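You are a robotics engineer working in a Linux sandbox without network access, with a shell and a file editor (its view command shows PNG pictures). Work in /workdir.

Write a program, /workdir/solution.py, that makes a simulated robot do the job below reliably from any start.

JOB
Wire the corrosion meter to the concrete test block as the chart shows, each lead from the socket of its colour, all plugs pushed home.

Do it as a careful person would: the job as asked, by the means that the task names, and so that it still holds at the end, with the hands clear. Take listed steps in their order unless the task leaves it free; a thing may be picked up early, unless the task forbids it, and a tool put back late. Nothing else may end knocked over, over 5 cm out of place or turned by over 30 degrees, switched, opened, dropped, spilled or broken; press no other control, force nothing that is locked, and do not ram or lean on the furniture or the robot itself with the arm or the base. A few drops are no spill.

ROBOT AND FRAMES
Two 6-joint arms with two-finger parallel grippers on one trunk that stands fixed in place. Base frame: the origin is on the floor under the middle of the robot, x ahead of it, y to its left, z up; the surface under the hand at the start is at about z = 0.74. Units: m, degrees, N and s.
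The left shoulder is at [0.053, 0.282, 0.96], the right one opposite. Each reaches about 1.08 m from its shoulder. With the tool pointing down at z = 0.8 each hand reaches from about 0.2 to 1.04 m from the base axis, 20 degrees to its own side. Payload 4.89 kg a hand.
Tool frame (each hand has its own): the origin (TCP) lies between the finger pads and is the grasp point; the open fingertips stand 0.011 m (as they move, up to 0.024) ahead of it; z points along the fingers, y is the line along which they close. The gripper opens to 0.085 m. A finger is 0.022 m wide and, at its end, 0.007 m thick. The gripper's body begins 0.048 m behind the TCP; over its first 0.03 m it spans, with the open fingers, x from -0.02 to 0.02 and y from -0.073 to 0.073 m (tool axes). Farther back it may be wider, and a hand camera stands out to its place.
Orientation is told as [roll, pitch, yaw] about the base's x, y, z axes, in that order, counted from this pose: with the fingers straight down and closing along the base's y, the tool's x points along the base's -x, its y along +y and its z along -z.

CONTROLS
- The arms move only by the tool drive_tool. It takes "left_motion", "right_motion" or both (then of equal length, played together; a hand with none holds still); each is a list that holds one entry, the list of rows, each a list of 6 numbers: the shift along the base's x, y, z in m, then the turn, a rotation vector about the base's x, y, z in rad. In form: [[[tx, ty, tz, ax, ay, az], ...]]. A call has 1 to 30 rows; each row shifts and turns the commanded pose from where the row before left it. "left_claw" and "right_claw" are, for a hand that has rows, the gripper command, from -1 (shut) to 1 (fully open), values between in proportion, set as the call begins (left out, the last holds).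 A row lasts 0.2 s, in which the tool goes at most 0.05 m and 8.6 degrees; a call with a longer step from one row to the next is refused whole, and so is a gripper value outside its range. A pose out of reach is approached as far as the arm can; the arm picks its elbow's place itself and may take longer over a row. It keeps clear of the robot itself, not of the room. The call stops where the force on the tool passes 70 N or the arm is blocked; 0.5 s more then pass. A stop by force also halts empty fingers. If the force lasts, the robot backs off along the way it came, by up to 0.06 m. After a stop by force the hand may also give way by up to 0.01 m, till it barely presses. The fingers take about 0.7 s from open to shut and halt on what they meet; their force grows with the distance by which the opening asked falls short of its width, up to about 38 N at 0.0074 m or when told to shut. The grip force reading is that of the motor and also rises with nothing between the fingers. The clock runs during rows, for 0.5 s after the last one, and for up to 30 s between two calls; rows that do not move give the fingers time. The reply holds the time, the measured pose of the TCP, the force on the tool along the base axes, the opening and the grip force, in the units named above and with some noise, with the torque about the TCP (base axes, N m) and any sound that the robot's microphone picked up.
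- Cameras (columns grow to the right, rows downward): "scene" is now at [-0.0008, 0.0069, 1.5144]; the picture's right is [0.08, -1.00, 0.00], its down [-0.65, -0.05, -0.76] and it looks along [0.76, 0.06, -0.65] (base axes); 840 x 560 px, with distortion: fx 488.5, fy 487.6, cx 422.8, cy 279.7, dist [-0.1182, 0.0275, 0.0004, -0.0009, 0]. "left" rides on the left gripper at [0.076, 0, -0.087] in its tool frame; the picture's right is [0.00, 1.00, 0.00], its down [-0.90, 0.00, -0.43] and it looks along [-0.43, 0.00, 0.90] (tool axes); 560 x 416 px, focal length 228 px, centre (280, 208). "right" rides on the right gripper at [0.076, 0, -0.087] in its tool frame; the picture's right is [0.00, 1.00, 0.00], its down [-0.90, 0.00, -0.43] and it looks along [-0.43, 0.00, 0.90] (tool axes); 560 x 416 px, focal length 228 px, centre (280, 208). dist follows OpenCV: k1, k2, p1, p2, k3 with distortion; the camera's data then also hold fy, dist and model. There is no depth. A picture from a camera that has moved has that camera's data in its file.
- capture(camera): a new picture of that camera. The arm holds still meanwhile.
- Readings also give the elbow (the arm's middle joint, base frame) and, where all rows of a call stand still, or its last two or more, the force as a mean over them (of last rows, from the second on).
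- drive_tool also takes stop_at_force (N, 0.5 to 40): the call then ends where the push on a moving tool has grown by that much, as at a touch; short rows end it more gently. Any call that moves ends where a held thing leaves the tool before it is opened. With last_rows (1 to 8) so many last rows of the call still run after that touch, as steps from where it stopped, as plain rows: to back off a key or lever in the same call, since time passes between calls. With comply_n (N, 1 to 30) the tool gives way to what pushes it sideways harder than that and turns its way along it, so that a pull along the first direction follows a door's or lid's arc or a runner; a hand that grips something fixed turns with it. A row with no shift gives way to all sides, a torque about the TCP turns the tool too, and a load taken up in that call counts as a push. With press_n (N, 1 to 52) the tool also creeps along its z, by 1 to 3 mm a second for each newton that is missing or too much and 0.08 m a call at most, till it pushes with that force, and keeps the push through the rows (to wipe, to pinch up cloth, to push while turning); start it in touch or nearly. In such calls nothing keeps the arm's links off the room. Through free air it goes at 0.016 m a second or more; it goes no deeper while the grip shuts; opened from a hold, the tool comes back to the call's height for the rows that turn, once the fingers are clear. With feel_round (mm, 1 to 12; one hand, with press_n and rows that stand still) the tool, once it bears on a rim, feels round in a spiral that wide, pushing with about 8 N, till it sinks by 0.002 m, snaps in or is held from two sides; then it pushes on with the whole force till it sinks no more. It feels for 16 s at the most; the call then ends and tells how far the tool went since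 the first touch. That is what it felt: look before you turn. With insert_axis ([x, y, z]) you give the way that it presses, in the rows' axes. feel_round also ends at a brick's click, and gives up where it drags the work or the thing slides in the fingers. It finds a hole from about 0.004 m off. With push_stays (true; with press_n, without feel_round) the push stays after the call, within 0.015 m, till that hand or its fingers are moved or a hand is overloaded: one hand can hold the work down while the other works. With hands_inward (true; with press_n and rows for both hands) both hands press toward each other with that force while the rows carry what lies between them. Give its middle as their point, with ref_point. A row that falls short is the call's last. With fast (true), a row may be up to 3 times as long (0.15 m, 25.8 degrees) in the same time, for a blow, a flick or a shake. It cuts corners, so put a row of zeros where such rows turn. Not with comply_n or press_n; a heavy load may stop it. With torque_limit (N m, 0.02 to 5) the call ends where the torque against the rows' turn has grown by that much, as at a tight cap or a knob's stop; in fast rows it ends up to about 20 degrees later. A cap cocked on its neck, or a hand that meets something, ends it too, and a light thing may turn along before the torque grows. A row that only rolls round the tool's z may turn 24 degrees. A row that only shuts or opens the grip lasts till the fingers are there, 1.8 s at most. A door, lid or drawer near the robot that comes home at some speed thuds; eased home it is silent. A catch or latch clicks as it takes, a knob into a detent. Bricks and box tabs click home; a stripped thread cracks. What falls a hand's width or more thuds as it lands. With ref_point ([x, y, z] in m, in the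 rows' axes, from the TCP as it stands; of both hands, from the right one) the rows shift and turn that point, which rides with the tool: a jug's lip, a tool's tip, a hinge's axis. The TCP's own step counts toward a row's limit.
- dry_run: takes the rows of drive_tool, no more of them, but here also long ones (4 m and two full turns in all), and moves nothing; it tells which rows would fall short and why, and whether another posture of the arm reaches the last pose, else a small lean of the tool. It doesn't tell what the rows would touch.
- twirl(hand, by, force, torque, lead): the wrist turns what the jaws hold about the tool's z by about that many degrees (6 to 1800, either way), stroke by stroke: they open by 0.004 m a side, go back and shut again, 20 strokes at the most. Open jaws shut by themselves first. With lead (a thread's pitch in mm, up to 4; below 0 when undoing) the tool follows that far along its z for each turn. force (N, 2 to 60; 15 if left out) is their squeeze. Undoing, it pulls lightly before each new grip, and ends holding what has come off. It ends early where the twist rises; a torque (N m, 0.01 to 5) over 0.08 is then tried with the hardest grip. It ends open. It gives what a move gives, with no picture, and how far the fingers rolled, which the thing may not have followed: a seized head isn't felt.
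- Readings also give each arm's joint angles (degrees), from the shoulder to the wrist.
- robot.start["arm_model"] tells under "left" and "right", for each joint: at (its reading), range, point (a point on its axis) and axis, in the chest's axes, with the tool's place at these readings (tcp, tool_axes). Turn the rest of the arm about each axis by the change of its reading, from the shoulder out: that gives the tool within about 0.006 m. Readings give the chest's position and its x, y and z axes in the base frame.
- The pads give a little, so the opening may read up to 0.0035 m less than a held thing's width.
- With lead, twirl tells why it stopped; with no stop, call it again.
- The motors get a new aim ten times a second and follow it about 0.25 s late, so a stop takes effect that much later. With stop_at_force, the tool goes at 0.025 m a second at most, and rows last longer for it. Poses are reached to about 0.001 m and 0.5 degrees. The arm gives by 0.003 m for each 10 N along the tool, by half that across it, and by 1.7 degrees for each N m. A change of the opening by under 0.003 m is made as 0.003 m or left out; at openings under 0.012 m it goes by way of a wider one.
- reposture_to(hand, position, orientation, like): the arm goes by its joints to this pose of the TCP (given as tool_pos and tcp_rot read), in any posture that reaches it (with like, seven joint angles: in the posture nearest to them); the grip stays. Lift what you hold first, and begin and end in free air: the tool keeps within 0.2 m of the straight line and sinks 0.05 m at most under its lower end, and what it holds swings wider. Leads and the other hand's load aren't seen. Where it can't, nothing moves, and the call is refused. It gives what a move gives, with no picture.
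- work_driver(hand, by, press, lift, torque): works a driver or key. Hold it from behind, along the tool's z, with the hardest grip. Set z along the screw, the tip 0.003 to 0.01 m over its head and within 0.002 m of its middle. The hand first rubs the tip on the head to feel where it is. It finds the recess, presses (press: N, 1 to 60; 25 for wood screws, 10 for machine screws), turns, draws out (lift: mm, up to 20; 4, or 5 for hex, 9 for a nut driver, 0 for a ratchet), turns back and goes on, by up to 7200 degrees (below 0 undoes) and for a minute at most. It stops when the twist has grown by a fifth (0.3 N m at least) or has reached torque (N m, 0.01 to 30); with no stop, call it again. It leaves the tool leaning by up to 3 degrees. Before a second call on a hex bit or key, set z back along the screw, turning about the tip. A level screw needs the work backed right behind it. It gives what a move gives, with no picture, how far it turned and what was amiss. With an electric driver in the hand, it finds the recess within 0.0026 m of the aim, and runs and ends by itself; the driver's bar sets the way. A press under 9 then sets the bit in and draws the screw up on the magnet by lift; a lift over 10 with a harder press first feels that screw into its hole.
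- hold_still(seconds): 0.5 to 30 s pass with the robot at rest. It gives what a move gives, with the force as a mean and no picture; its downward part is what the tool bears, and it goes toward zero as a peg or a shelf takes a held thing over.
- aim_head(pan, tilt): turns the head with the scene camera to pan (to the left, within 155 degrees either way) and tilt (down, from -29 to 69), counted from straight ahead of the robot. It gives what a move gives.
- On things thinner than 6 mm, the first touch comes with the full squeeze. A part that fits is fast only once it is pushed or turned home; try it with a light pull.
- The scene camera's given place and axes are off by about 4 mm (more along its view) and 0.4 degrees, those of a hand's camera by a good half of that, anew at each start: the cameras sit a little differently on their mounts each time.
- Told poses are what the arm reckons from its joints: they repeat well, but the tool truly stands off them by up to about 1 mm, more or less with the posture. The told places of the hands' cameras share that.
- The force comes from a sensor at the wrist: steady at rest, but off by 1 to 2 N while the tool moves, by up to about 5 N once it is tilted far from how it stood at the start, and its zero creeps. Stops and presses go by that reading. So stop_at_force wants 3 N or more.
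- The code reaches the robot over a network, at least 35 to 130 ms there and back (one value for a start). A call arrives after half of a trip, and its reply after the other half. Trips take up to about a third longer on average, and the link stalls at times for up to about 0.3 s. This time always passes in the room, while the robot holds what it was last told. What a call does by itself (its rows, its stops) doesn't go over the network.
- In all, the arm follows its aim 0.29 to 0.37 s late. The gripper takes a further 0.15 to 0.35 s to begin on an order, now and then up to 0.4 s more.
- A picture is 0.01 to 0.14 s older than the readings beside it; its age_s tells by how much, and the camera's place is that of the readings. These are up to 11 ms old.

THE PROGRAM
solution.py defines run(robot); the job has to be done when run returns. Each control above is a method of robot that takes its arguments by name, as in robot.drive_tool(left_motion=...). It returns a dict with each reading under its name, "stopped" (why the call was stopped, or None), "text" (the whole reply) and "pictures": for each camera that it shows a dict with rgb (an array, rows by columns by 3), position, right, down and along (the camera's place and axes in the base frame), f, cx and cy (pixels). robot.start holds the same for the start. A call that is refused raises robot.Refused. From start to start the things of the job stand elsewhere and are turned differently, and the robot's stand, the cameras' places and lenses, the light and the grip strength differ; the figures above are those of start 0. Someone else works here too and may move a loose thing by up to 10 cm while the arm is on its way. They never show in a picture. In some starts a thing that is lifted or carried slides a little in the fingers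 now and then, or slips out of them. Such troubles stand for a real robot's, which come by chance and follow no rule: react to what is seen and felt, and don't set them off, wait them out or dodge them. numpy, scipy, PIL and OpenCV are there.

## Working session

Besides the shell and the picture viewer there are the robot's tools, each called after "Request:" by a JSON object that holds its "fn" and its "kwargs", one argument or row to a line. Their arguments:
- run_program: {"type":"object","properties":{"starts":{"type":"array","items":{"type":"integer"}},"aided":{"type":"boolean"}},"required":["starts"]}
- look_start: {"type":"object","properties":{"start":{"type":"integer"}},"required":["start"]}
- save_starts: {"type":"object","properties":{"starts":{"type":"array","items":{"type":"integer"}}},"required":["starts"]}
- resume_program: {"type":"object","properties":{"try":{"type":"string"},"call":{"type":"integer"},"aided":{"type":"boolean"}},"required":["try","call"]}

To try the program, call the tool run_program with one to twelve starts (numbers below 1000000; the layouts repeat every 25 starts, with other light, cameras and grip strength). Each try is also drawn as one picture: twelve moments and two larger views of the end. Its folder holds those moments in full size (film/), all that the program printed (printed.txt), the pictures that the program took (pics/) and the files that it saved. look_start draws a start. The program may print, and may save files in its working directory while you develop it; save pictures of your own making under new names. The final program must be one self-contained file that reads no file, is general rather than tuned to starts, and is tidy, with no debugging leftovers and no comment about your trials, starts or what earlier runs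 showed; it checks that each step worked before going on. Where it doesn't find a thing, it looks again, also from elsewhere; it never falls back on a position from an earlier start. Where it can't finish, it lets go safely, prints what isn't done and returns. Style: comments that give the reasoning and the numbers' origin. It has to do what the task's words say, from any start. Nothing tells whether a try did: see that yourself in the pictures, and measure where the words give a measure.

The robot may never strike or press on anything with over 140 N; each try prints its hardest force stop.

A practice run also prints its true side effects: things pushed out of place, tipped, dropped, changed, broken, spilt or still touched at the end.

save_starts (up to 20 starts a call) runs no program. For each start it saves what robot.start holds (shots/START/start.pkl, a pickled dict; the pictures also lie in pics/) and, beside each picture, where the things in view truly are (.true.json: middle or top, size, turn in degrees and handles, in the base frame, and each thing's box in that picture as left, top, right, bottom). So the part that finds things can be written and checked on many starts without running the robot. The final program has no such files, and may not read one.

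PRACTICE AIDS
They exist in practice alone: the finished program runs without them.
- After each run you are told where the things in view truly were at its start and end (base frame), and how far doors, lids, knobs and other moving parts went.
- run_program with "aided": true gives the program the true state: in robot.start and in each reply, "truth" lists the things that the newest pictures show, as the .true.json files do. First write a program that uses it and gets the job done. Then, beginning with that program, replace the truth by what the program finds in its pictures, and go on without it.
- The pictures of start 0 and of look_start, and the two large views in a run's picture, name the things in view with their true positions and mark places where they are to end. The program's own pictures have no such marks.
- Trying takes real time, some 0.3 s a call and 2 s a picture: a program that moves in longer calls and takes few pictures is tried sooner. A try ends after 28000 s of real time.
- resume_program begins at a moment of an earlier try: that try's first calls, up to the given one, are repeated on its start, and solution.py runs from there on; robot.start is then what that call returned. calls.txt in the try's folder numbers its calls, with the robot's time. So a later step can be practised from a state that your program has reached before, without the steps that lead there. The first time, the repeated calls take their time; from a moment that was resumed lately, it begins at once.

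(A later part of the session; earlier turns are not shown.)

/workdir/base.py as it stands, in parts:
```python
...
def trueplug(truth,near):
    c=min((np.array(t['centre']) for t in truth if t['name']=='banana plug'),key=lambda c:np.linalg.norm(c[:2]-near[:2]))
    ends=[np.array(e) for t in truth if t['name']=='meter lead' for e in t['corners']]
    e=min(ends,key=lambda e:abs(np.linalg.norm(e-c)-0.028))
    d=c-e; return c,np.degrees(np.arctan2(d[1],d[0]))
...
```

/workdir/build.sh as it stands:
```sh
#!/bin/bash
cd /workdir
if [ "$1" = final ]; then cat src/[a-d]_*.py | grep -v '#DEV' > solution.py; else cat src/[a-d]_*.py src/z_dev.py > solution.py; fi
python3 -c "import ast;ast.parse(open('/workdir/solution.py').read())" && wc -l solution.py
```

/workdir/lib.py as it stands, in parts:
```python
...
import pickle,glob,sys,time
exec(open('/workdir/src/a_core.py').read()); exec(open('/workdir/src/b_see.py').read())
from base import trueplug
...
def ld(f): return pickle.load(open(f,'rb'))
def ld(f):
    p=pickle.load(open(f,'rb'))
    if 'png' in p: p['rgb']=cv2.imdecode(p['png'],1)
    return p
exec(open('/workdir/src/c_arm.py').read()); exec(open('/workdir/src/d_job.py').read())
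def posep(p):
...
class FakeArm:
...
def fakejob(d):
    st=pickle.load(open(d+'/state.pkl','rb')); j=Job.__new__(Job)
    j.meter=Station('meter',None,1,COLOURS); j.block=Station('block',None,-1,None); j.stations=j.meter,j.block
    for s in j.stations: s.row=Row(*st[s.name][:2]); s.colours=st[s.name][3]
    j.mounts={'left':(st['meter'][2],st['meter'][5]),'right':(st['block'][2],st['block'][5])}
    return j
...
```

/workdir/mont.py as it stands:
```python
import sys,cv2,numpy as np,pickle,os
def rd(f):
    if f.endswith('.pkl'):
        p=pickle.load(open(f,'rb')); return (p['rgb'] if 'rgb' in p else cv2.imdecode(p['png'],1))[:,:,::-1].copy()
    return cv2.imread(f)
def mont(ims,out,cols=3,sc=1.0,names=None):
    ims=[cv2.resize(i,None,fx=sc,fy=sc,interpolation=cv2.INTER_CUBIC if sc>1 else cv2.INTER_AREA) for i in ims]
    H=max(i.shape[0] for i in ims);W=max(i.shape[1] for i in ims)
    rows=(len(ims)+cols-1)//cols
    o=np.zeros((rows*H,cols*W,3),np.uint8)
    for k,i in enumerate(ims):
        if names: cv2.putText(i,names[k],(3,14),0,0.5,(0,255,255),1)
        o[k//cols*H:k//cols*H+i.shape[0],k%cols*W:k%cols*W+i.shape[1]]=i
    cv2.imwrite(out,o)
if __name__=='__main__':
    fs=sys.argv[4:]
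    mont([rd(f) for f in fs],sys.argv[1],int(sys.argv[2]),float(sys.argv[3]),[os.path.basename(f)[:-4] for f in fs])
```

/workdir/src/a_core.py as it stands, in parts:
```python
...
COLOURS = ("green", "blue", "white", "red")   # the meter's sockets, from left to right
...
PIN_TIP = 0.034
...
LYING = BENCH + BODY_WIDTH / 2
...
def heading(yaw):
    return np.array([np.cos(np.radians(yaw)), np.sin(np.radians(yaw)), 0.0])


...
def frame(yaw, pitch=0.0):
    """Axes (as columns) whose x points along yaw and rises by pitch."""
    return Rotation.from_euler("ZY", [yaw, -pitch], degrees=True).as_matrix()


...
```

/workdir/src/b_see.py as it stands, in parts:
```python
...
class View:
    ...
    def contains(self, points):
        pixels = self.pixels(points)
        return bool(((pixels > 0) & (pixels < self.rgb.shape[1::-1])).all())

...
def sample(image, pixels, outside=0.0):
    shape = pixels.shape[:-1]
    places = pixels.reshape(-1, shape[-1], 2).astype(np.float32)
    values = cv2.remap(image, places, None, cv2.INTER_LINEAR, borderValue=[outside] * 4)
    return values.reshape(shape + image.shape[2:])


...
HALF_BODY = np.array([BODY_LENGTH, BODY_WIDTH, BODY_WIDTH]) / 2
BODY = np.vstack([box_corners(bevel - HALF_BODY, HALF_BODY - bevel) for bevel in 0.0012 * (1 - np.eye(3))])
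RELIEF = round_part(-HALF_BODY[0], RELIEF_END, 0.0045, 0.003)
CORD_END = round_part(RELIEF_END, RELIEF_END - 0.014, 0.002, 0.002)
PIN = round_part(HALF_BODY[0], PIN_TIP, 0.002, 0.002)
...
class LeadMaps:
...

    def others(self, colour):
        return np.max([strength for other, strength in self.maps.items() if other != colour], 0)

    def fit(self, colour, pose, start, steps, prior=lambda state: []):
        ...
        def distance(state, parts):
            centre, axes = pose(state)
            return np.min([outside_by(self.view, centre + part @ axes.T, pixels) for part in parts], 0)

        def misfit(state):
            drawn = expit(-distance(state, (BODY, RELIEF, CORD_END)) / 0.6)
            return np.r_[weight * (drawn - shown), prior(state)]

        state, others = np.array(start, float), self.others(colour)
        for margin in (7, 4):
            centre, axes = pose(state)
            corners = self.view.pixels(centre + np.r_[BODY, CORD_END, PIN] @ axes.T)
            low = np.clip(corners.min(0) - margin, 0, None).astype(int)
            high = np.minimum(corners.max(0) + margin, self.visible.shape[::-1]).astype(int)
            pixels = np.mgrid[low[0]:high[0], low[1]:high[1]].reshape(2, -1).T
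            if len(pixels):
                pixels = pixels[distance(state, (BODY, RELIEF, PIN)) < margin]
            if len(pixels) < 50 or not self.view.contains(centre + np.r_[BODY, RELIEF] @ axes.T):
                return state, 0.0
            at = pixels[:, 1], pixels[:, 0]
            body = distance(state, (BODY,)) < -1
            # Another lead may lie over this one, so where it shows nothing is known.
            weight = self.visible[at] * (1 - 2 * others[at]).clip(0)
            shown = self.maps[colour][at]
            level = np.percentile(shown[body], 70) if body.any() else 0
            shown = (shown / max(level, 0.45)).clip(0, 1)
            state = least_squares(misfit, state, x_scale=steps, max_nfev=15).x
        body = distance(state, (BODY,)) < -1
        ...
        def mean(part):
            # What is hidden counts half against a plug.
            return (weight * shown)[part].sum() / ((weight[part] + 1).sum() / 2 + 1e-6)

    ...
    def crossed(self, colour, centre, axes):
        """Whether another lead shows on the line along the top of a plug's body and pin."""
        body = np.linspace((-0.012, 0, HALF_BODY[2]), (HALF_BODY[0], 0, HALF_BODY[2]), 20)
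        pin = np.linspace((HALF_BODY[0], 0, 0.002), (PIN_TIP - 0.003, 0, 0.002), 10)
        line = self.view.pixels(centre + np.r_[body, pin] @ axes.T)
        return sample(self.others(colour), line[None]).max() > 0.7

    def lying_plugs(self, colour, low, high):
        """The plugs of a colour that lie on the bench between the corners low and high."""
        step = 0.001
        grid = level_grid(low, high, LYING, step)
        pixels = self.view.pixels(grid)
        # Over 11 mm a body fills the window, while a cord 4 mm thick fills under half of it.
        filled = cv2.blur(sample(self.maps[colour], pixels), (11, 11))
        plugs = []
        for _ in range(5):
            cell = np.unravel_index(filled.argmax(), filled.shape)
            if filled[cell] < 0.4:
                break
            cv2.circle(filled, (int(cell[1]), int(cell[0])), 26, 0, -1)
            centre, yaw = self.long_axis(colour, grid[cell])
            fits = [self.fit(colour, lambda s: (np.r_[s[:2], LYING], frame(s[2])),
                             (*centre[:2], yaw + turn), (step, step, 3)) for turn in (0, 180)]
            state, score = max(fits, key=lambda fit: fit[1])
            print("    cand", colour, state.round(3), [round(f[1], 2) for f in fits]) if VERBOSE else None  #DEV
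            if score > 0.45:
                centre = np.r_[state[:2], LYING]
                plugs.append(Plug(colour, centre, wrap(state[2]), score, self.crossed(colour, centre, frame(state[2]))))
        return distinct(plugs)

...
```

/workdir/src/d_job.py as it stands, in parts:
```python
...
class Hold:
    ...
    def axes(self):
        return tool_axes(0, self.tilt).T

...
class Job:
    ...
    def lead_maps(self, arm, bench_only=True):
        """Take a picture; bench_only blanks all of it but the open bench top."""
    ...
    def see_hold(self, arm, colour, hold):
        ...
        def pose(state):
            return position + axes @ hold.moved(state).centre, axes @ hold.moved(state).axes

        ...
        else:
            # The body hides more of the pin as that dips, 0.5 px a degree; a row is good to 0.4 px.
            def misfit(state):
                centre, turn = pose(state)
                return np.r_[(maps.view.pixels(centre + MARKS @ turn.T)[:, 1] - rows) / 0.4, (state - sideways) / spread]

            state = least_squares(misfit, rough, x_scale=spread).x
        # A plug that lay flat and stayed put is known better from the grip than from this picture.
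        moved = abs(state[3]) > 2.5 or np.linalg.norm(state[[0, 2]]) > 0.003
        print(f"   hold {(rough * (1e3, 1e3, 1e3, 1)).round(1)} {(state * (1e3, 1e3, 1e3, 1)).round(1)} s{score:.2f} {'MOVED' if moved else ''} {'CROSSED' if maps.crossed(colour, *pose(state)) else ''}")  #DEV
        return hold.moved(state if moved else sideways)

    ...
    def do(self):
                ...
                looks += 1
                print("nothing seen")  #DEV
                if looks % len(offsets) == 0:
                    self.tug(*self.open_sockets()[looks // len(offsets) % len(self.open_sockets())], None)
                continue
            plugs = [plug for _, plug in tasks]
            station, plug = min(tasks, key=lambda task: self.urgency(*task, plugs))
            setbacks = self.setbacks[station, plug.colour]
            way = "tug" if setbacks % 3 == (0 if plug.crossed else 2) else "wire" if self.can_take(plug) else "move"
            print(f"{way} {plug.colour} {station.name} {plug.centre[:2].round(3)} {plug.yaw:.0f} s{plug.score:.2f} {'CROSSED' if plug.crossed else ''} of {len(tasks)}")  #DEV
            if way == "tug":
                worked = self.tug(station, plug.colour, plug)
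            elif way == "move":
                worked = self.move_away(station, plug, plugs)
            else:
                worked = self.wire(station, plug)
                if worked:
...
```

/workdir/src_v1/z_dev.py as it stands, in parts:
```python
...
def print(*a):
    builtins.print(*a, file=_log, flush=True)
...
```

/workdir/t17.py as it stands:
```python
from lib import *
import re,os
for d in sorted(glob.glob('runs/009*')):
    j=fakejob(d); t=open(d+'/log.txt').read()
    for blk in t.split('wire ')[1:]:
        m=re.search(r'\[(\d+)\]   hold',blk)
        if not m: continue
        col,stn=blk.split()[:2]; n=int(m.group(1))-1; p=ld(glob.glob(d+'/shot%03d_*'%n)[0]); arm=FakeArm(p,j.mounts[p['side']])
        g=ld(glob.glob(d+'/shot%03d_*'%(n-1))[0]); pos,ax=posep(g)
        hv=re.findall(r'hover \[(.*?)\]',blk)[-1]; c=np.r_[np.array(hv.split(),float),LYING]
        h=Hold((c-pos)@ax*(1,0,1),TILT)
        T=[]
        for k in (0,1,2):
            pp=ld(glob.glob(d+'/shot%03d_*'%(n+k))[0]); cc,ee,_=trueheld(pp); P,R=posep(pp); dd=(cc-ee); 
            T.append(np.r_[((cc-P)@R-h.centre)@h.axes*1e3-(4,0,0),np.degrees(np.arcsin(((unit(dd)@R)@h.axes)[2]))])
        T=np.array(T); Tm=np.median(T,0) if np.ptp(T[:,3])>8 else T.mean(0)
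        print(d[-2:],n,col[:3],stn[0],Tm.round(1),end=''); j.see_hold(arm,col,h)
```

```bash
cd /workdir && python3 - <<'E'
p='/workdir/src/b_see.py'; s=open(p).read()
s=s.replace('''            corners = self.view.pixels(centre + np.r_[BODY, CORD_END, PIN] @ axes.T)
            low = np.clip(corners.min(0) - margin, 0, None).astype(int)
            high = np.minimum(corners.max(0) + margin, self.visible.shape[::-1]).astype(int)
            pixels = np.mgrid[low[0]:high[0], low[1]:high[1]].reshape(2, -1).T
            if len(pixels):
                pixels = pixels[distance(state, (BODY, RELIEF, PIN)) < margin]
            if len(pixels) < 50 or not self.view.contains(centre + np.r_[BODY, RELIEF] @ axes.T):
                return state, 0.0
''','''            if not self.view.contains(centre + np.r_[BODY, RELIEF] @ axes.T):
                return state, 0.0
            corners = self.view.pixels(centre + np.r_[BODY, CORD_END, PIN] @ axes.T)
            low = np.maximum(corners.min(0) - margin, 0).astype(int)
            high = np.minimum(corners.max(0) + margin, self.visible.shape[::-1]).astype(int)
            pixels = np.mgrid[low[0]:high[0], low[1]:high[1]].reshape(2, -1).T
            pixels = pixels[distance(state, (BODY, RELIEF, PIN)) < margin]
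''')
open(p,'w').write(s)
E
sed -i "s/blk)\[-1\]; c=/blk.split('short')[0])[-1]; c=/" t17.py
cat > t17s.py <<'E'
import re,numpy as np
R=[[np.array(x.split(),float) for x in re.findall(r'\[(.*?)\]',l)] for l in open('/workdir/v/t17.txt')]
R=np.array([r for r in R if len(r)==3]); np.set_printoptions(precision=2,suppress=True)
print(R[:,0].mean(0),R[:,0].std(0),'\n',(R[:,2]-R[:,0]).mean(0),(R[:,2]-R[:,0]).std(0))
E
python3 t17.py > v/t17.txt; grep -c . v/t17.txt; grep "MOVED\|CROSS\|pin\|lost" v/t17.txt; python3 t17s.py
```

```text
94
10 61 blu m [ 2.7  0.1  0.3 -0.1]   hold [-0.2  0.3  0.5 -5.3] [-0.3  0.3 -0.1 -0.6] s0.84  CROSSED
10 70 gre b [-2.1 -0.1 -0.2  0.1]   hold [-1.9 -1.   2.  -0.4] [-0.3 -1.  -0.   3.2] s0.93 MOVED 
11 26 blu b [-0.1 -0.2  0.1  0.1]   hold [-1.5 -0.2  2.1 -3.3] [ 0.1 -0.2  0.  -0.3] s0.86  CROSSED
11 59 blu m [-1.1 -0.1  0.2  0. ]   hold [-1.2 -0.4  1.7 -3.2] [ 0.5 -0.4  0.2 -1.1] s0.86  CROSSED
11 68 gre b [-0.3 -0.3  0.2  1.8]   hold [-1.3 -0.2  1.8 -1.1] [-0.5 -0.2 -0.1  3.3] s0.92 MOVED 
12 20 gre b [-1.4  0.4  3.8 -0. ]   hold [-0.  -0.6  3.1 -0.1] [ 2.7 -0.6  1.   3.3] s0.94 MOVED 
12 54 blu m [ 1.1 -0.2 -0.   0.7]   hold [-0.8  0.1  1.  -4.8] [ 0.2  0.1  0.  -2.1] s0.80  CROSSED
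12 91 red b [-0.6  0.2  0.2  0.9]   hold [-1.  -0.6  1.3 -2.4] [-0.5 -0.6 -0.1  3.3] s0.90 MOVED 
13 51 blu b [ 0.3 -0.3 -0.3  1. ]   hold [-1.2  2.5  1.2 -1.3] [0.  2.5 0.  1.1] s0.93  CROSSED
14 44 blu b [-0.8  0.3  0.4 -1.8]   hold [-1.4 -0.3  1.9 -1.4] [ 0.8 -0.3  0.2 -1.8] s0.89  CROSSED
14 53 blu m [-1.6 -0.2  1.2 -6.1]   hold [-1.1 -0.3  2.  -6.8] [ 1.1 -0.3  0.2 -7.6] s0.80 MOVED 
t2 44 blu m [0.3 0.3 0.3 0.2]   hold [-0.4 -0.   0.6 -3. ] [ 0.2 -0.   0.  -1.5] s0.91  CROSSED
t3 39 blu b [-0.4 -0.1  0.   1.6]   hold [-1.3  0.5  1.1 -1.1] [-0.7  0.5 -0.2  2.7] s0.92 MOVED CROSSED
t3 51 red m [ 0.7 -0.2  0.2  0.8]   hold [-0.2 -0.2  1.2 -2.9] s0.58 no pin
   hold [-0.2 -0.2  1.2 -2.9] [-0.2 -0.2  1.2 -2.9] s0.58 MOVED CROSSED
t6 63 blu m [-0.9  0.1  1.3 -6.6]   hold [-0.1  0.1  2.1 -8. ] [ 1.4  0.1  0.4 -6.6] s0.78 MOVED CROSSED
t6 73 red m [3.  0.5 0.8 0.8]   hold [ 2.1  0.2  2.5 -6.2] [ 3.4  0.2  1.2 -0.6] s0.67 MOVED 
t6 83 red b [-1.9 -0.8  1.3 -6.2]   hold [-0.4 -0.   1.7 -8. ] [ 1.  -0.   0.2 -6.1] s0.87 MOVED 
t7 26 blu b [ 0.7 -0.3  0.1  0. ]   hold [-1.   0.6  1.4 -2.3] [ 0.1  0.6  0.  -0.2] s0.93  CROSSED
t8 82 blu b [1.  0.5 0.3 5.1]   hold [-1.5 -0.1  0.9 -0.8] [-1.  -0.1 -0.3  3.4] s0.91 MOVED 
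t9 50 blu b [-0.   0.6  0.2  1.5]   hold [-1.3 -0.7  1.7 -2.7] [-0.1 -0.7 -0.   1.3] s0.92  CROSSED
[-0.11  0.02  0.18  0.26] [1.05 0.35 0.48 1.56] 
 [ 0.25  0.06 -0.13 -0.28] [1.25 0.83 0.4  1.24]
```

```bash
cd /workdir && python3 - <<'E'
p='/workdir/src/b_see.py'; s=open(p).read()
a=s.index("        body = np.linspace((-0.012"); b=s.index("    def lying_plugs")
s=s[:a]+'''        line = centre + np.linspace((-0.012, 0, HALF_BODY[2]), (PIN_TIP, 0, 0.003), 47) @ axes.T
        shown = sample(self.others(colour), self.view.pixels(line)[None])[0]
        # A cord shows over 3 mm on end; where a blue body blurs into the pin, 1 mm looks white.
        return np.min([shown[:-3], shown[1:-2], shown[2:-1], shown[3:]], 0).max() > 0.5

'''+s[b:]
open(p,'w').write(s)
p='/workdir/src/d_job.py'; s=open(p).read()
s=s.replace("abs(state[3]) > 2.5 or","abs(state[3]) > 3.5 or")
open(p,'w').write(s)
E
python3 t17.py > v/t17.txt; grep "CROSS" v/t17.txt
cat > t18.py <<'E'
from lib import *
import re,os
ims=[];names=[];N=0
for d in sorted(glob.glob(sys.argv[1])):
    j=fakejob(d)
    for f in sorted(glob.glob(d+'/shot*_approach.pkl'))+sorted(glob.glob(d+'/shot*_survey.pkl'))[::3]:
        p=ld(f); arm=FakeArm(p,j.mounts[p['side']]); maps=j.lead_maps(arm)
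        for x in p['truth']:
            if x['name']!='banana plug' or x['centre'][2]>0.76: continue
            c,yaw=trueplug(p['truth'],np.array(x['centre'])); c=c-0.004*heading(yaw); c[2]=LYING
            if 'approach' in f and np.linalg.norm(c[:2]-arm.pose[0][:2])>0.04: continue
            if not maps.view.contains(c+np.r_[BODY,PIN]@frame(yaw).T): continue
            px=maps.view.pixels(c); pp=maps.view.pixels(c+BODY*0.6@frame(yaw).T)[None]
            ev={k:sample(maps.maps[k],pp).mean() for k in COLOURS}; col=max(ev,key=ev.get)
            if ev[col]<0.3: continue
            N+=1
            if maps.crossed(col,c,frame(yaw)):
                r=60 if 'approach' in f else 35
                im=cv2.getRectSubPix(p['rgb'][:,:,::-1].copy(),(2*r,2*r),tuple(map(float,px))); ims.append(cv2.resize(im,(210,210),interpolation=cv2.INTER_CUBIC)); names.append(d[-2:]+' '+os.path.basename(f)[4:7]+col)
print(N,len(ims)); mont(ims[:36],'v/a.png',6,1,names)
E
python3 t18.py 'runs/009*'
```

```text
t2 44 blu m [0.3 0.3 0.3 0.2]   hold [-0.4 -0.   0.6 -3. ] [ 0.2 -0.   0.  -1.5] s0.91  CROSSED
   hold [-0.2 -0.2  1.2 -2.9] [-0.2 -0.2  1.2 -2.9] s0.58  CROSSED
423 37
```

View /workdir/v/a.png

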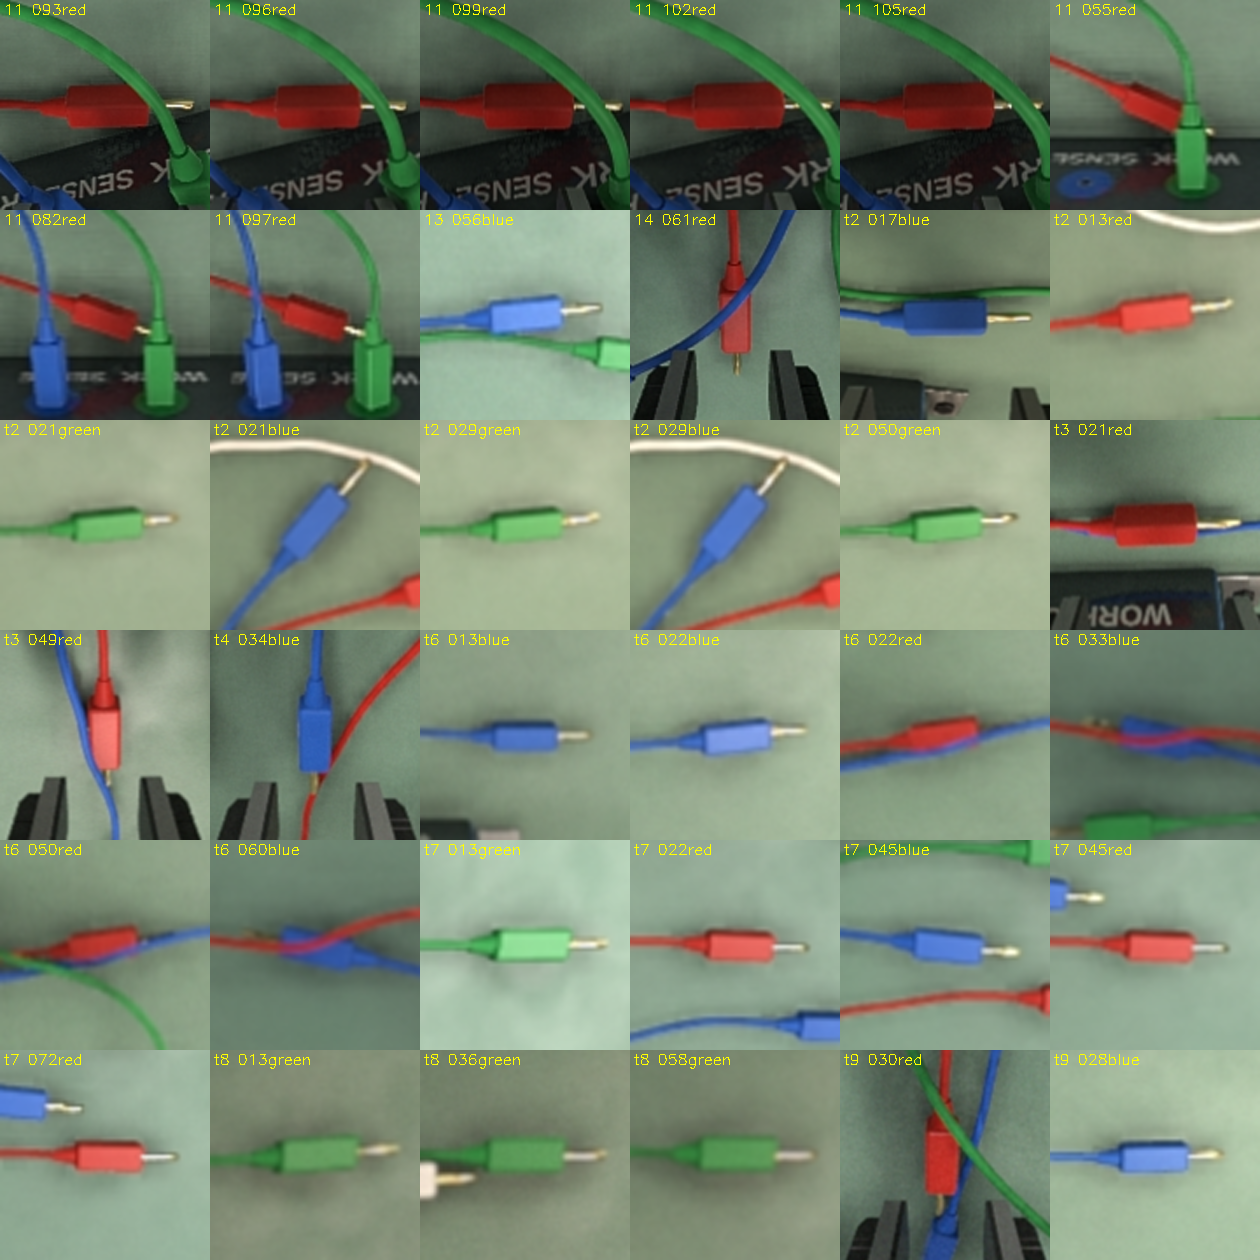

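```bash
cd /workdir && python3 - <<'E'
p='/workdir/src/b_see.py'; s=open(p).read()
a=s.index("        line = centre + np.linspace((-0.012"); b=s.index("    def lying_plugs")
s=s[:a]+'''        line = centre + np.linspace((-0.012, 0, HALF_BODY[2]), (PIN_TIP, 0, 0.003), 47) @ axes.T
        body, pin = np.split(self.view.pixels(line)[None], [26], axis=1)
        # The pin's glint looks white. A cord shows over 3 mm on end.
        shown = np.r_[sample(self.others(colour), body)[0], sample(self.others(colour, "white"), pin)[0]]
        return np.min([shown[:-3], shown[1:-2], shown[2:-1], shown[3:]], 0).max() > 0.5

'''+s[b:]
s=s.replace('''    def others(self, colour):
        return np.max([strength for other, strength in self.maps.items() if other != colour], 0)''','''    def others(self, *colours):
        return np.max([strength for other, strength in self.maps.items() if other not in colours], 0)''')
open(p,'w').write(s)
p='/workdir/src/d_job.py'; s=open(p).read()
s=s.replace('''"tug" if setbacks % 3 == (0 if plug.crossed else 2) else''','''"tug" if setbacks % 3 == 2 else''')
open(p,'w').write(s)
E
./build.sh
```

```text
1095 solution.py
```

Request:
{"fn": "run_program", "kwargs": {
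  "starts": [2,3,11,14],
  "aided": true
}}

```text
start 2: the program ran to its end; ended at 550 s after 287 calls; force stops 0; side effects: none; picture: runs/010_start2/film.png
truly, at the start (base frame, m): meter lead middle [0.815, 0.071, 0.743]; banana plug middle [0.78, 0.359, 0.746], turned -142.0 degrees; banana plug middle [0.861, -0.215, 0.746], turned -34.0 degrees; meter lead middle [0.827, -0.034, 0.743]; banana plug middle [0.803, 0.256, 0.749], turned -166.0 degrees; banana plug middle [0.842, -0.325, 0.746], turned 6.0 degrees; meter lead middle [0.685, 0.114, 0.742]; banana plug middle [0.696, 0.407, 0.746], turned 64.0 degrees; banana plug middle [0.675, -0.179, 0.746], turned 92.0 degrees; meter lead middle [0.77, -0.022, 0.742]; banana plug middle [0.734, 0.268, 0.746], turned 73.0 degrees; banana plug middle [0.806, -0.313, 0.746], turned 133.0 degrees; guard rod middle [0.925, 0.523, 0.818], turned 90.0 degrees; spool spacer middle [0.719, 0.542, 0.747], turned 90.0 degrees; spool spacer middle [0.784, 0.573, 0.747], turned 90.0 degrees; guard rod middle [0.925, 0.581, 0.818], turned 90.0 degrees
truly, at the end (base frame, m): meter lead middle [0.776, 0.069, 0.743]; banana plug middle [0.781, 0.359, 0.746], turned 115.0 degrees; banana plug middle [0.711, -0.213, 0.746], turned -23.0 degrees; meter lead middle [0.765, -0.045, 0.748]; banana plug middle [0.759, 0.223, 0.747], turned -53.0 degrees; banana plug middle [0.742, -0.32, 0.747], turned -67.0 degrees; meter lead middle [0.712, 0.015, 0.759]; banana plug middle [0.857, 0.111, 0.79], turned 50.0 degrees; banana plug middle [0.858, -0.109, 0.79], turned -19.0 degrees; meter lead middle [0.735, -0.026, 0.746]; banana plug middle [0.734, 0.267, 0.746], turned 60.0 degrees;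 banana plug middle [0.698, -0.317, 0.748], turned -91.0 degrees; guard rod middle [0.925, 0.523, 0.818], turned 90.0 degrees; spool spacer middle [0.719, 0.542, 0.747], turned 90.0 degrees; guard rod middle [0.925, 0.581, 0.818], turned 90.0 degrees; spool spacer middle [0.784, 0.573, 0.747], turned 90.0 degrees
END t 550.3 [1, 0]

start 3: the program ran to its end; ended at 585 s after 344 calls; force stops 0; side effects: none; picture: runs/010_start3/film.png
truly, at the start (base frame, m): meter lead middle [0.639, 0.025, 0.743]; banana plug middle [0.673, 0.314, 0.746], turned 24.0 degrees; banana plug middle [0.603, -0.265, 0.746], turned 175.0 degrees; meter lead middle [0.79, 0.045, 0.744]; banana plug middle [0.812, 0.337, 0.746], turned 3.0 degrees; banana plug middle [0.784, -0.246, 0.749], turned -177.0 degrees; meter lead middle [0.644, -0.097, 0.743]; banana plug middle [0.628, 0.195, 0.746], turned -46.0 degrees; banana plug middle [0.662, -0.388, 0.746], turned 108.0 degrees; meter lead middle [0.788, -0.108, 0.743]; banana plug middle [0.781, 0.182, 0.747], turned -93.0 degrees; banana plug middle [0.802, -0.398, 0.746], turned 2.0 degrees; spool spacer middle [0.67, 0.491, 0.747], turned 90.0 degrees
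truly, at the end (base frame, m): meter lead middle [0.664, -0.053, 0.756]; banana plug middle [0.661, 0.229, 0.746], turned 13.0 degrees; banana plug middle [0.808, -0.26, 0.79], turned 156.0 degrees; meter lead middle [0.702, -0.096, 0.765]; banana plug middle [0.808, 0.11, 0.79], turned 75.0 degrees; banana plug middle [0.808, -0.31, 0.79], turned 125.0 degrees; meter lead middle [0.654, -0.072, 0.751]; banana plug middle [0.63, 0.189, 0.746], turned -12.0 degrees; banana plug middle [0.808, -0.16, 0.79], turned 125.0 degrees; meter lead middle [0.686, -0.105, 0.759]; banana plug middle [0.807, 0.01, 0.79], turned 158.0 degrees; banana plug middle [0.808, -0.21, 0.79], turned 155.0 degrees; guard rod middle [0.876, 0.471, 0.818], turned 90.0 degrees; spool spacer middle [0.67, 0.491, 0.747], turned 90.0 degrees; guard rod middle [0.876, 0.53, 0.818], turned 90.0 degrees; spool spacer middle [0.735, 0.522, 0.747], turned 90.0 degrees
END t 585.1 [1, 3]

start 11: the program ran to its end; ended at 504 s after 299 calls; force stops 0; side effects: none; picture: runs/010_start11/film.png
truly, at the start (base frame, m): meter lead middle [0.683, -0.079, 0.742]; banana plug middle [0.727, 0.208, 0.746], turned 50.0 degrees; banana plug middle [0.679, -0.372, 0.746], turned 73.0 degrees; meter lead middle [0.785, 0.069, 0.742]; banana plug middle [0.77, 0.362, 0.746], turned 68.0 degrees; banana plug middle [0.801, -0.223, 0.746], turned 81.0 degrees; meter lead middle [0.649, 0.008, 0.742]; banana plug middle [0.668, 0.301, 0.746], turned 58.0 degrees; banana plug middle [0.632, -0.284, 0.746], turned 87.0 degrees; meter lead middle [0.763, -0.134, 0.743]; banana plug middle [0.809, 0.156, 0.747], turned -108.0 degrees; banana plug middle [0.745, -0.426, 0.746],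 turned 105.0 degrees; spool spacer middle [0.67, 0.491, 0.747], turned 90.0 degrees; guard rod middle [0.876, 0.471, 0.818], turned 90.0 degrees; spool spacer middle [0.735, 0.522, 0.747], turned 90.0 degrees; spool spacer middle [0.67, 0.553, 0.747], turned 90.0 degrees
truly, at the end (base frame, m): meter lead middle [0.689, -0.076, 0.75]; banana plug middle [0.725, 0.203, 0.746], turned 17.0 degrees; banana plug middle [0.808, -0.26, 0.79], turned 96.0 degrees; meter lead middle [0.748, 0.002, 0.754]; banana plug middle [0.808, 0.11, 0.79], turned 71.0 degrees; banana plug middle [0.694, -0.215, 0.746], turned -173.0 degrees; meter lead middle [0.662, -0.038, 0.759]; banana plug middle [0.808, 0.06, 0.79], turned 73.0 degrees; banana plug middle [0.808, -0.16, 0.79], turned -104.0 degrees; meter lead middle [0.741, -0.116, 0.753]; banana plug middle [0.72, 0.137, 0.746], turned -3.0 degrees; banana plug middle [0.808, -0.21, 0.79], turned 151.0 degrees; guard rod middle [0.876, 0.471, 0.818], turned 90.0 degrees; spool spacer middle [0.67, 0.491, 0.747], turned 90.0 degrees; guard rod middle [0.876, 0.53, 0.818], turned 90.0 degrees; spool spacer middle [0.735, 0.522, 0.747], turned 90.0 degrees
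END t 504.5 [1, 2]

start 14: the program ran to its end; ended at 549 s after 289 calls; force stops 1, the hardest at 79 N; side effects: none; picture: runs/010_start14/film.png
truly, at the start (base frame, m): meter lead middle [0.723, 0.061, 0.742]; banana plug middle [0.746, 0.353, 0.746], turned 80.0 degrees; banana plug middle [0.7, -0.231, 0.746], turned 67.0 degrees; meter lead middle [0.802, 0.005, 0.743]; banana plug middle [0.801, 0.295, 0.746], turned -143.0 degrees; banana plug middle [0.816, -0.284, 0.749], turned 1.0 degrees; meter lead middle [0.656, 0.084, 0.742]; banana plug middle [0.649, 0.377, 0.746], turned 68.0 degrees; banana plug middle [0.664, -0.209, 0.746], turned 95.0 degrees; meter lead middle [0.787, -0.08, 0.744]; banana plug middle [0.785, 0.208, 0.746], turned -27.0 degrees; banana plug middle [0.811, -0.37, 0.746], turned 140.0 degrees; spool spacer middle [0.719, 0.542, 0.747], turned 90.0 degrees; guard rod middle [0.925, 0.523, 0.818], turned 90.0 degrees; spool spacer middle [0.784, 0.573, 0.747], turned 90.0 degrees
truly, at the end (base frame, m): meter lead middle [0.724, 0.061, 0.742]; banana plug middle [0.746, 0.353, 0.746], turned 83.0 degrees; banana plug middle [0.705, -0.232, 0.746], turned 80.0 degrees; meter lead middle [0.775, 0.12, 0.746]; banana plug middle [0.762, 0.409, 0.746], turned -41.0 degrees; banana plug middle [0.766, -0.171, 0.747], turned -100.0 degrees; meter lead middle [0.717, 0.021, 0.758]; banana plug middle [0.857, 0.111, 0.79], turned 38.0 degrees; banana plug middle [0.858, -0.109, 0.79], turned 137.0 degrees; meter lead middle [0.767, 0.001, 0.743]; banana plug middle [0.791, 0.281, 0.746], turned -13.0 degrees; banana plug middle [0.78, -0.287, 0.746], turned 147.0 degrees; guard rod middle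 [0.925, 0.523, 0.818], turned 90.0 degrees; spool spacer middle [0.719, 0.542, 0.747], turned 90.0 degrees; guard rod middle [0.925, 0.581, 0.818], turned 90.0 degrees; spool spacer middle [0.784, 0.573, 0.747], turned 90.0 degrees
END t 549.2 [1, 0]
```

```bash
cd /workdir && cut -c1-200 runs/010_start14/log.txt | head -75; grep -h "gap" runs/010*/log.txt | awk '{$1=$1};1' | sed 's/^\[[0-9]*\] *//' | sort | awk 'NR%3==0' | head -50; ls runs/010_start3/*gaps* | head -12
```

```text
[0][1][2][3][4][5]block [ 0.8693 -0.1843  0.79  ] -0.09 [ 0.5  1.3 -0.2  5.9 -1.3 -0.5] 0.12
[6][7][8][9][10][11]meter [0.8691 0.1363 0.79  ] -0.01 [ 3.2 -0.6 -2.3  3.2  2.4 -3.3] 0.11
[12]chart 0.75 Row(centre=array([1.08514085, 0.06      , 0.898     ]), yaw=-2, pitch=0.084) [np.float64(2.59), np.float64(2.04)]
[13][14]move blue meter [0.801 0.291] 89 s1.00  of 8
[15]   hover [0.8007 0.2912] 89 s1.00 
   short 0.0005 width 0.0319
[16][17]move blue block [ 0.816 -0.28 ] -89 s0.99  of 8
[18]   hover [ 0.8179 -0.2801] -91 s0.96 
   short 0.0001 width 0.0323
[19][20]move red block [ 0.81  -0.367] -84 s1.00  of 8
[21]   hover [ 0.8102 -0.3669] -84 s0.99 
   short 0.0001 width 0.0319
[22][23]wire white meter [0.648 0.374] 92 s0.98  of 8
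[24]   hover [0.6481 0.3737] 91 s0.95 
   short 0.0007 width 0.0128
[25]   hold [ 1.5  0.2 -1.7  1.4] [ 0.1  0.2  0.  -2.1] s0.68  
[26]   probe True [ 3.  -0.1 -0. ] [-1.7  2.   0.7]
   push 15 False [13.8 -0.3 -0.1] [-0.3  1.  -0.3]
   push 22 True [18.1 -0.2 -0. ] [ 7.2 -1.1  0.7]
   push 28 True [19.2 -0.3  0.2] [-1.5  1.   2.6]
[27]   gap white [-2.8 -0.1] s0.54
[28][29]wire white block [ 0.658 -0.2  ] -69 s1.00  of 7
[30]   hover [ 0.6592 -0.2013] -69 s1.00 
   short -0.0010 width 0.0128
[31]   hold [ 2.7  0.  -1.6  0.8] [ 0.8  0.   0.2 -0.8] s0.75  
[32]   probe True [ 3.2  0.3 -0. ] [-1.1 -0.1 -1.5]
   push 15 False [15.3  0.1 -0.2] [ 1.1  0.1 -1.3]
   push 22 True [18.2  0.1 -0.1] [-2.4 -1.1 -0.2]
   push 28 True [18.3  0.1 -0.2] [-2.2 -0.5 -0.3]
[33]   gap white [-7.6  0.8] s-0.11
[34]   gap white [-6.7  0.7] s-0.09
[35]   gap white [-9.5  3. ] s-0.06
[36][37]wire red block [ 0.769 -0.369] -93 s1.00  of 6
[38][39]wire red meter [0.784 0.206] 85 s0.86  of 6
[40][41]wire blue meter [0.773 0.292] 92 s1.00  of 6
[42][43]wire green meter [0.746 0.349] 85 s0.97  of 6
[44][45]wire blue block [ 0.768 -0.28 ] -98 s1.00  of 6
[46][47]wire green block [ 0.699 -0.226] -95 s0.98  of 6
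[48][49]wire red block [ 0.77  -0.369] -94 s1.00  of 6
[50][51]wire red meter [0.784 0.205] 85 s0.84  of 6
[52][53]wire blue meter [0.773 0.292] 92 s1.00  of 6
[54][55]wire green meter [0.746 0.349] 85 s0.97  of 6
[56][57]wire blue block [ 0.768 -0.28 ] -98 s1.00  of 6
[58][59]wire green block [ 0.699 -0.225] -95 s0.98  of 6
[60][61]tug red block [ 0.769 -0.368] -93 s1.00  of 6
   spot [ 0.782 -0.055  0.742] 118 end [ 0.769 -0.368  0.746] of 3
[62][63]tug red meter [0.784 0.206] 85 s0.85  of 6
   spot [0.761 0.004 0.742] 86 end [0.784 0.206 0.746] of 9
   !! 209 ['the right forearm leant on something, up to 28 N', 'stops so far: 1', 'stopped in row 7 (right hand): the arm was blocked (forearm on something outside); the commanded pose is now the meas
[64][65]tug blue meter [0.773 0.292] 92 s1.00  of 6
   spot [0.776 0.239 0.742] 98 end [0.773 0.292 0.746] of 16
[66][67]tug green meter [0.746 0.349] 85 s0.98  of 6
   spot [0.741 0.298 0.742] 84 end [0.746 0.349 0.746] of 415
[68][69]tug blue block [ 0.768 -0.28 ] -98 s1.00  of 6
   spot [0.789 0.041 0.742] 116 end [ 0.768 -0.28   0.746] of 24
[70]   short 0.0012 width 0.002
[71][72]tug green block [ 0.699 -0.226] -95 s0.98  of 6
   spot [ 0.704 -0.177  0.742] 84 end [ 0.699 -0.226  0.746] of 271
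   !! 245 ['stops so far: 2, the hardest at 79 N', 'stopped in row 4 (right hand): the force on the tool passed its limit at 79 N (the readings are from after the stop); the commanded pose is now the 
[73][74]wire red meter [0.789 0.278] 62 s0.90  of 6
[75][76]wire red block [ 0.78  -0.283] -92 s1.00  of 6
[77][78]wire green meter [0.746 0.349] 85 s0.97  of 6
[79][80]wire green block [ 0.704 -0.227] -95 s0.98  of 6
[81][82]wire blue meter [0.763 0.405] 99 s1.00  of 6
[83][84]wire blue block [ 0.766 -0.165] -99 s0.99  of 6
[85][86]wire red meter [0.789 0.278] 61 s0.90  of 6
END t 549.2 calls 289 [['white'], []]
gap blue [-1.1 -0.3] s0.34
gap blue [-1.8 -0.1] s0.32
gap green [-0.1 -0.4] s0.96
gap red [ 0.5 -1. ] s0.99
gap red [-0.6 0.1] s1.00
gap red [-0.9 -0.1] s0.99
gap white [-1.8 -0.3] s0.49
gap white [-5.6 0.4] s-0.04
gap white [-6.4 -0.3] s-0.19
gap white [-7.5 0.4] s-0.13
gap white [-8.6 -0.2] s-0.24
runs/010_start3/shot030_right_gaps.pkl
runs/010_start3/shot036_left_gaps.pkl
runs/010_start3/shot042_right_gaps.pkl
runs/010_start3/shot043_right_gaps.pkl
runs/010_start3/shot044_right_gaps.pkl
runs/010_start3/shot050_left_gaps.pkl
runs/010_start3/shot051_left_gaps.pkl
runs/010_start3/shot052_left_gaps.pkl
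runs/010_start3/shot058_right_gaps.pkl
runs/010_start3/shot084_right_gaps.pkl
```

```bash
cd /workdir && sed -e 's/"\(left\|right\) joints allow a turn about the tool.s z of: //' runs/010_start14/detail.txt > v/d.txt; awk '$1>=108 && $1<=135' v/d.txt | cut -c1-260; awk '$1>=203 && $1<=211 || $1>=240 && $1<=247' v/d.txt | cut -c1-420; python3 mont.py v/a.png 3 0.8 runs/010_start3/shot0{30,36,42,43,50,51,58}_* runs/010_start14/shot0{27,33}_*
```

```text
108 r 162.3 {} [0.7546, -0.1085, 0.8343] [0.3, 0.0, 0.0] [-0.8, -0.1, 0.0] 0.0132 38.2 [[160.0, -190.0]"]
109 shot 31 see_hold
110 r 164.3 {} [0.8073, -0.1093, 0.8239] [0.1, -13.4, -0.1] [-0.5, -0.1, -0.4] 0.0132 37.8 [[160.0, -180.0]"]
111 r 165.6 {} [0.8214, -0.109, 0.8115] [0.1, -13.4, -0.1] [-0.7, -0.5, -0.3] 0.0132 37.7 [[160.0, -180.0]"]
112 r 166.7 {} [0.8213, -0.1089, 0.8123] [0.1, -13.4, -0.1] [-0.2, 0.0, 0.0] 0.0128 38.2 [[160.0, -180.0]"]
113 shot 32 insert
114 r 168.8 {'stop_at_force': 6} [0.8303, -0.109, 0.8122] [0.1, -13.3, -0.1] [-1.1, -0.1, -1.5] 0.0128 37.9 [[160.0, -180.0]"]
115 r 171.4 {'stop_at_force': 15} [0.8424, -0.1092, 0.812] [0.2, -13.0, -0.1] [1.1, 0.1, -1.3] 0.0128 38.1 [[160.0, -180.0]", "stopped in row 10 (right hand): the force on the tool changed by as much as was asked; the commanded pose now lies on the row's line,
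116 r 173.5 {'stop_at_force': 22} [0.8453, -0.1092, 0.8121] [-0.1, -13.0, 0.0] [-2.4, -1.1, -0.2] 0.0128 37.7 [[160.0, -180.0]", 'heard: snap', "stopped in row 8 (right hand): the force on the tool changed by as much as was asked; the commanded pose now lies o
117 r 175.3 {'stop_at_force': 28} [0.8454, -0.1092, 0.812] [-0.1, -12.8, 0.1] [-2.2, -0.5, -0.3] 0.0128 37.6 [[160.0, -180.0]", "stopped in row 6 (right hand): the force on the tool changed by as much as was asked; the commanded pose now lies on the row's line
118 r 176.6 {'right_claw': -0.43529411764705883} [0.8461, -0.109, 0.8127] [0.1, -13.3, 0.1] [-0.6, -0.4, 0.1] 0.024 0.0 [[160.0, -180.0]"]
119 r 178.2 {} [0.8455, -0.1092, 0.9098] [0.1, -13.3, 0.1] [-0.3, 0.1, -0.2] 0.024 0.1 [[160.0, -180.0]"]
120 r 179.9 {} [0.9345, -0.1836, 0.9097] [0.0, -0.4, 0.1] [0.2, 0.2, -0.8] 0.024 0.0 ['right hand out of reach, approached as far as the arm can: row 3 (row 3: joint 3 at its end (1 is at the shoulder); short by 0.003 m and 0.0 degrees)', [160.0, -180.0]"]
121 shot 33 gaps
122 r 181.5 {} [0.9332, -0.1735, 0.9099] [0.2, -0.8, 0.2] [0.8, -0.4, 0.0] 0.024 0.1 ['right hand out of reach, approached as far as the arm can: row 1 (row 1: joint 3 at its end (1 is at the shoulder); short by 0.02 m and 0.0 degrees)', [160.0, -180.0]"]
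123 shot 34 gaps
124 r 183.6 {} [0.9322, -0.294, 0.9098] [0.2, -0.9, 0.1] [0.0, -0.2, -0.3] 0.024 0.0 [[170.0, -170.0]"]
125 shot 35 gaps
126 r 185.9 {'right_claw': 1.0} [0.7706, -0.3237, 0.9789] [0.1, -0.7, 0.1] [0.5, -0.1, -0.4] 0.0851 0.1 [[170.0, -170.0]"]
127 shot 36 survey
128 shot 37 survey
129 r 193.4 {'right_claw': -0.43529411764705883} [0.766, -0.4003, 0.9098] [-0.2, -13.7, -93.3] [0.5, 0.1, -0.1] 0.024 0.1 [[80.0, -260.0]"]
130 r 194.9 {} [0.7662, -0.4003, 0.8096] [-0.2, -13.7, -93.2] [0.3, -0.4, -0.2] 0.024 0.2 [[80.0, -260.0]"]
131 r 196.4 {} [0.766, -0.4001, 0.9097] [-0.2, -13.7, -93.2] [0.5, 0.1, -1.0] 0.024 0.1 [[80.0, -260.0]"]
132 r 199.8 {'right_claw': 1.0} [0.7709, -0.3234, 0.9792] [0.0, -0.7, -0.2] [0.1, -0.2, -0.6] 0.0851 0.0 [[170.0, -170.0]"]
133 shot 38 survey
134 shot 39 survey
135 l 206.8 {'left_claw': -0.43529411764705883} [0.7686, 0.1835, 0.9091] [0.4, -14.3, 84.7] [1.0, 0.5, 0.8] 0.024 0.1 [[270.0, -70.0]"]
203 r 359.7 {} [0.7701, -0.0908, 0.8062] [-0.1, -13.5, -61.4] [0.2, -0.3, 0.3] 0.0165 0.1 [[90.0, -250.0]"]
204 r 361.2 {} [0.7698, -0.0911, 0.9097] [-0.1, -13.4, -61.4] [0.1, -0.3, -0.5] 0.0165 0.1 [[90.0, -250.0]"]
205 r 363.7 {'right_claw': 1.0} [0.7708, -0.3234, 0.9793] [0.2, -0.6, 0.0] [-0.1, 0.0, -0.2] 0.0851 0.0 [[170.0, -170.0]"]
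206 l 365.7 {'left_claw': 1.0} [0.7617, 0.2218, 0.9794] [0.5, -1.1, 0.0] [-0.4, 0.4, 0.8] 0.0847 0.0 [[180.0, -170.0]"]
207 shot 62 survey
208 shot 63 survey
209 r 371.9 {'right_claw': 1.0} [0.7711, -0.4796, 0.9802] [0.3, -0.8, 0.2] [-0.3, 0.0, -0.4] 0.0851 0.0 [[190.0, -160.0]", 'the right forearm leant on something, up to 28 N', 'stops so far: 1', 'stopped in row 7 (right hand): the arm was blocked (forearm on something outside); the commanded pose is now the measured one']
210 l 375.1 {'left_claw': -0.6235294117647059} [0.7455, -0.0155, 0.909] [0.5, -14.0, 86.0] [0.7, 0.3, 1.2] 0.0165 0.1 [[280.0, -60.0]", 'the right forearm leant on something, up to 13 N', 'stops so far: 1']
211 l 376.6 {} [0.746, -0.015, 0.8049] [0.4, -14.0, 86.0] [0.4, 0.5, 1.4] 0.0165 0.0 [[280.0, -60.0]", 'the right forearm leant on something, up to 9 N', 'stops so far: 1']
240 r 439.9 {'right_claw': 1.0} [0.7759, -0.3075, 0.8915] [0.8, -0.4, 0.5] [-0.1, 0.2, -0.5] 0.0851 0.1 [[170.0, -170.0]", 'stops so far: 1']
241 l 441.9 {'left_claw': 1.0} [0.7612, 0.2221, 0.9798] [0.5, -1.0, 0.1] [0.0, -0.2, 0.3] 0.0851 0.1 [[180.0, -170.0]", 'stops so far: 1']
242 shot 71 survey
243 shot 72 survey
244 r 449.3 {'right_claw': -0.6235294117647059} [0.7033, -0.225, 0.8207] [0.6, -13.3, 84.7] [-0.3, -0.2, -0.5] 0.0161 0.0 [[260.0, -90.0]", 'stops so far: 1']
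245 r 451.0 {} [0.7063, -0.225, 0.7665] [0.5, -13.3, 84.7] [-2.5, -0.2, 4.9] 0.0141 1.1 [[260.0, -90.0]", 'stops so far: 2, the hardest at 79 N', 'stopped in row 4 (right hand): the force on the tool passed its limit at 79 N (the readings are from after the stop); the commanded pose is now the measured one']
246 r 452.8 {} [0.7052, -0.2253, 0.911] [0.5, -13.3, 84.8] [-0.1, -0.5, -0.9] 0.0165 0.2 [[260.0, -90.0]", 'stops so far: 2, the hardest at 79 N']
247 r 455.9 {'right_claw': 1.0} [0.7773, -0.3081, 0.9816] [0.5, -0.3, 0.3] [-0.5, -0.2, -0.5] 0.0851 0.1 [[170.0, -170.0]", 'stops so far: 2, the hardest at 79 N']
```

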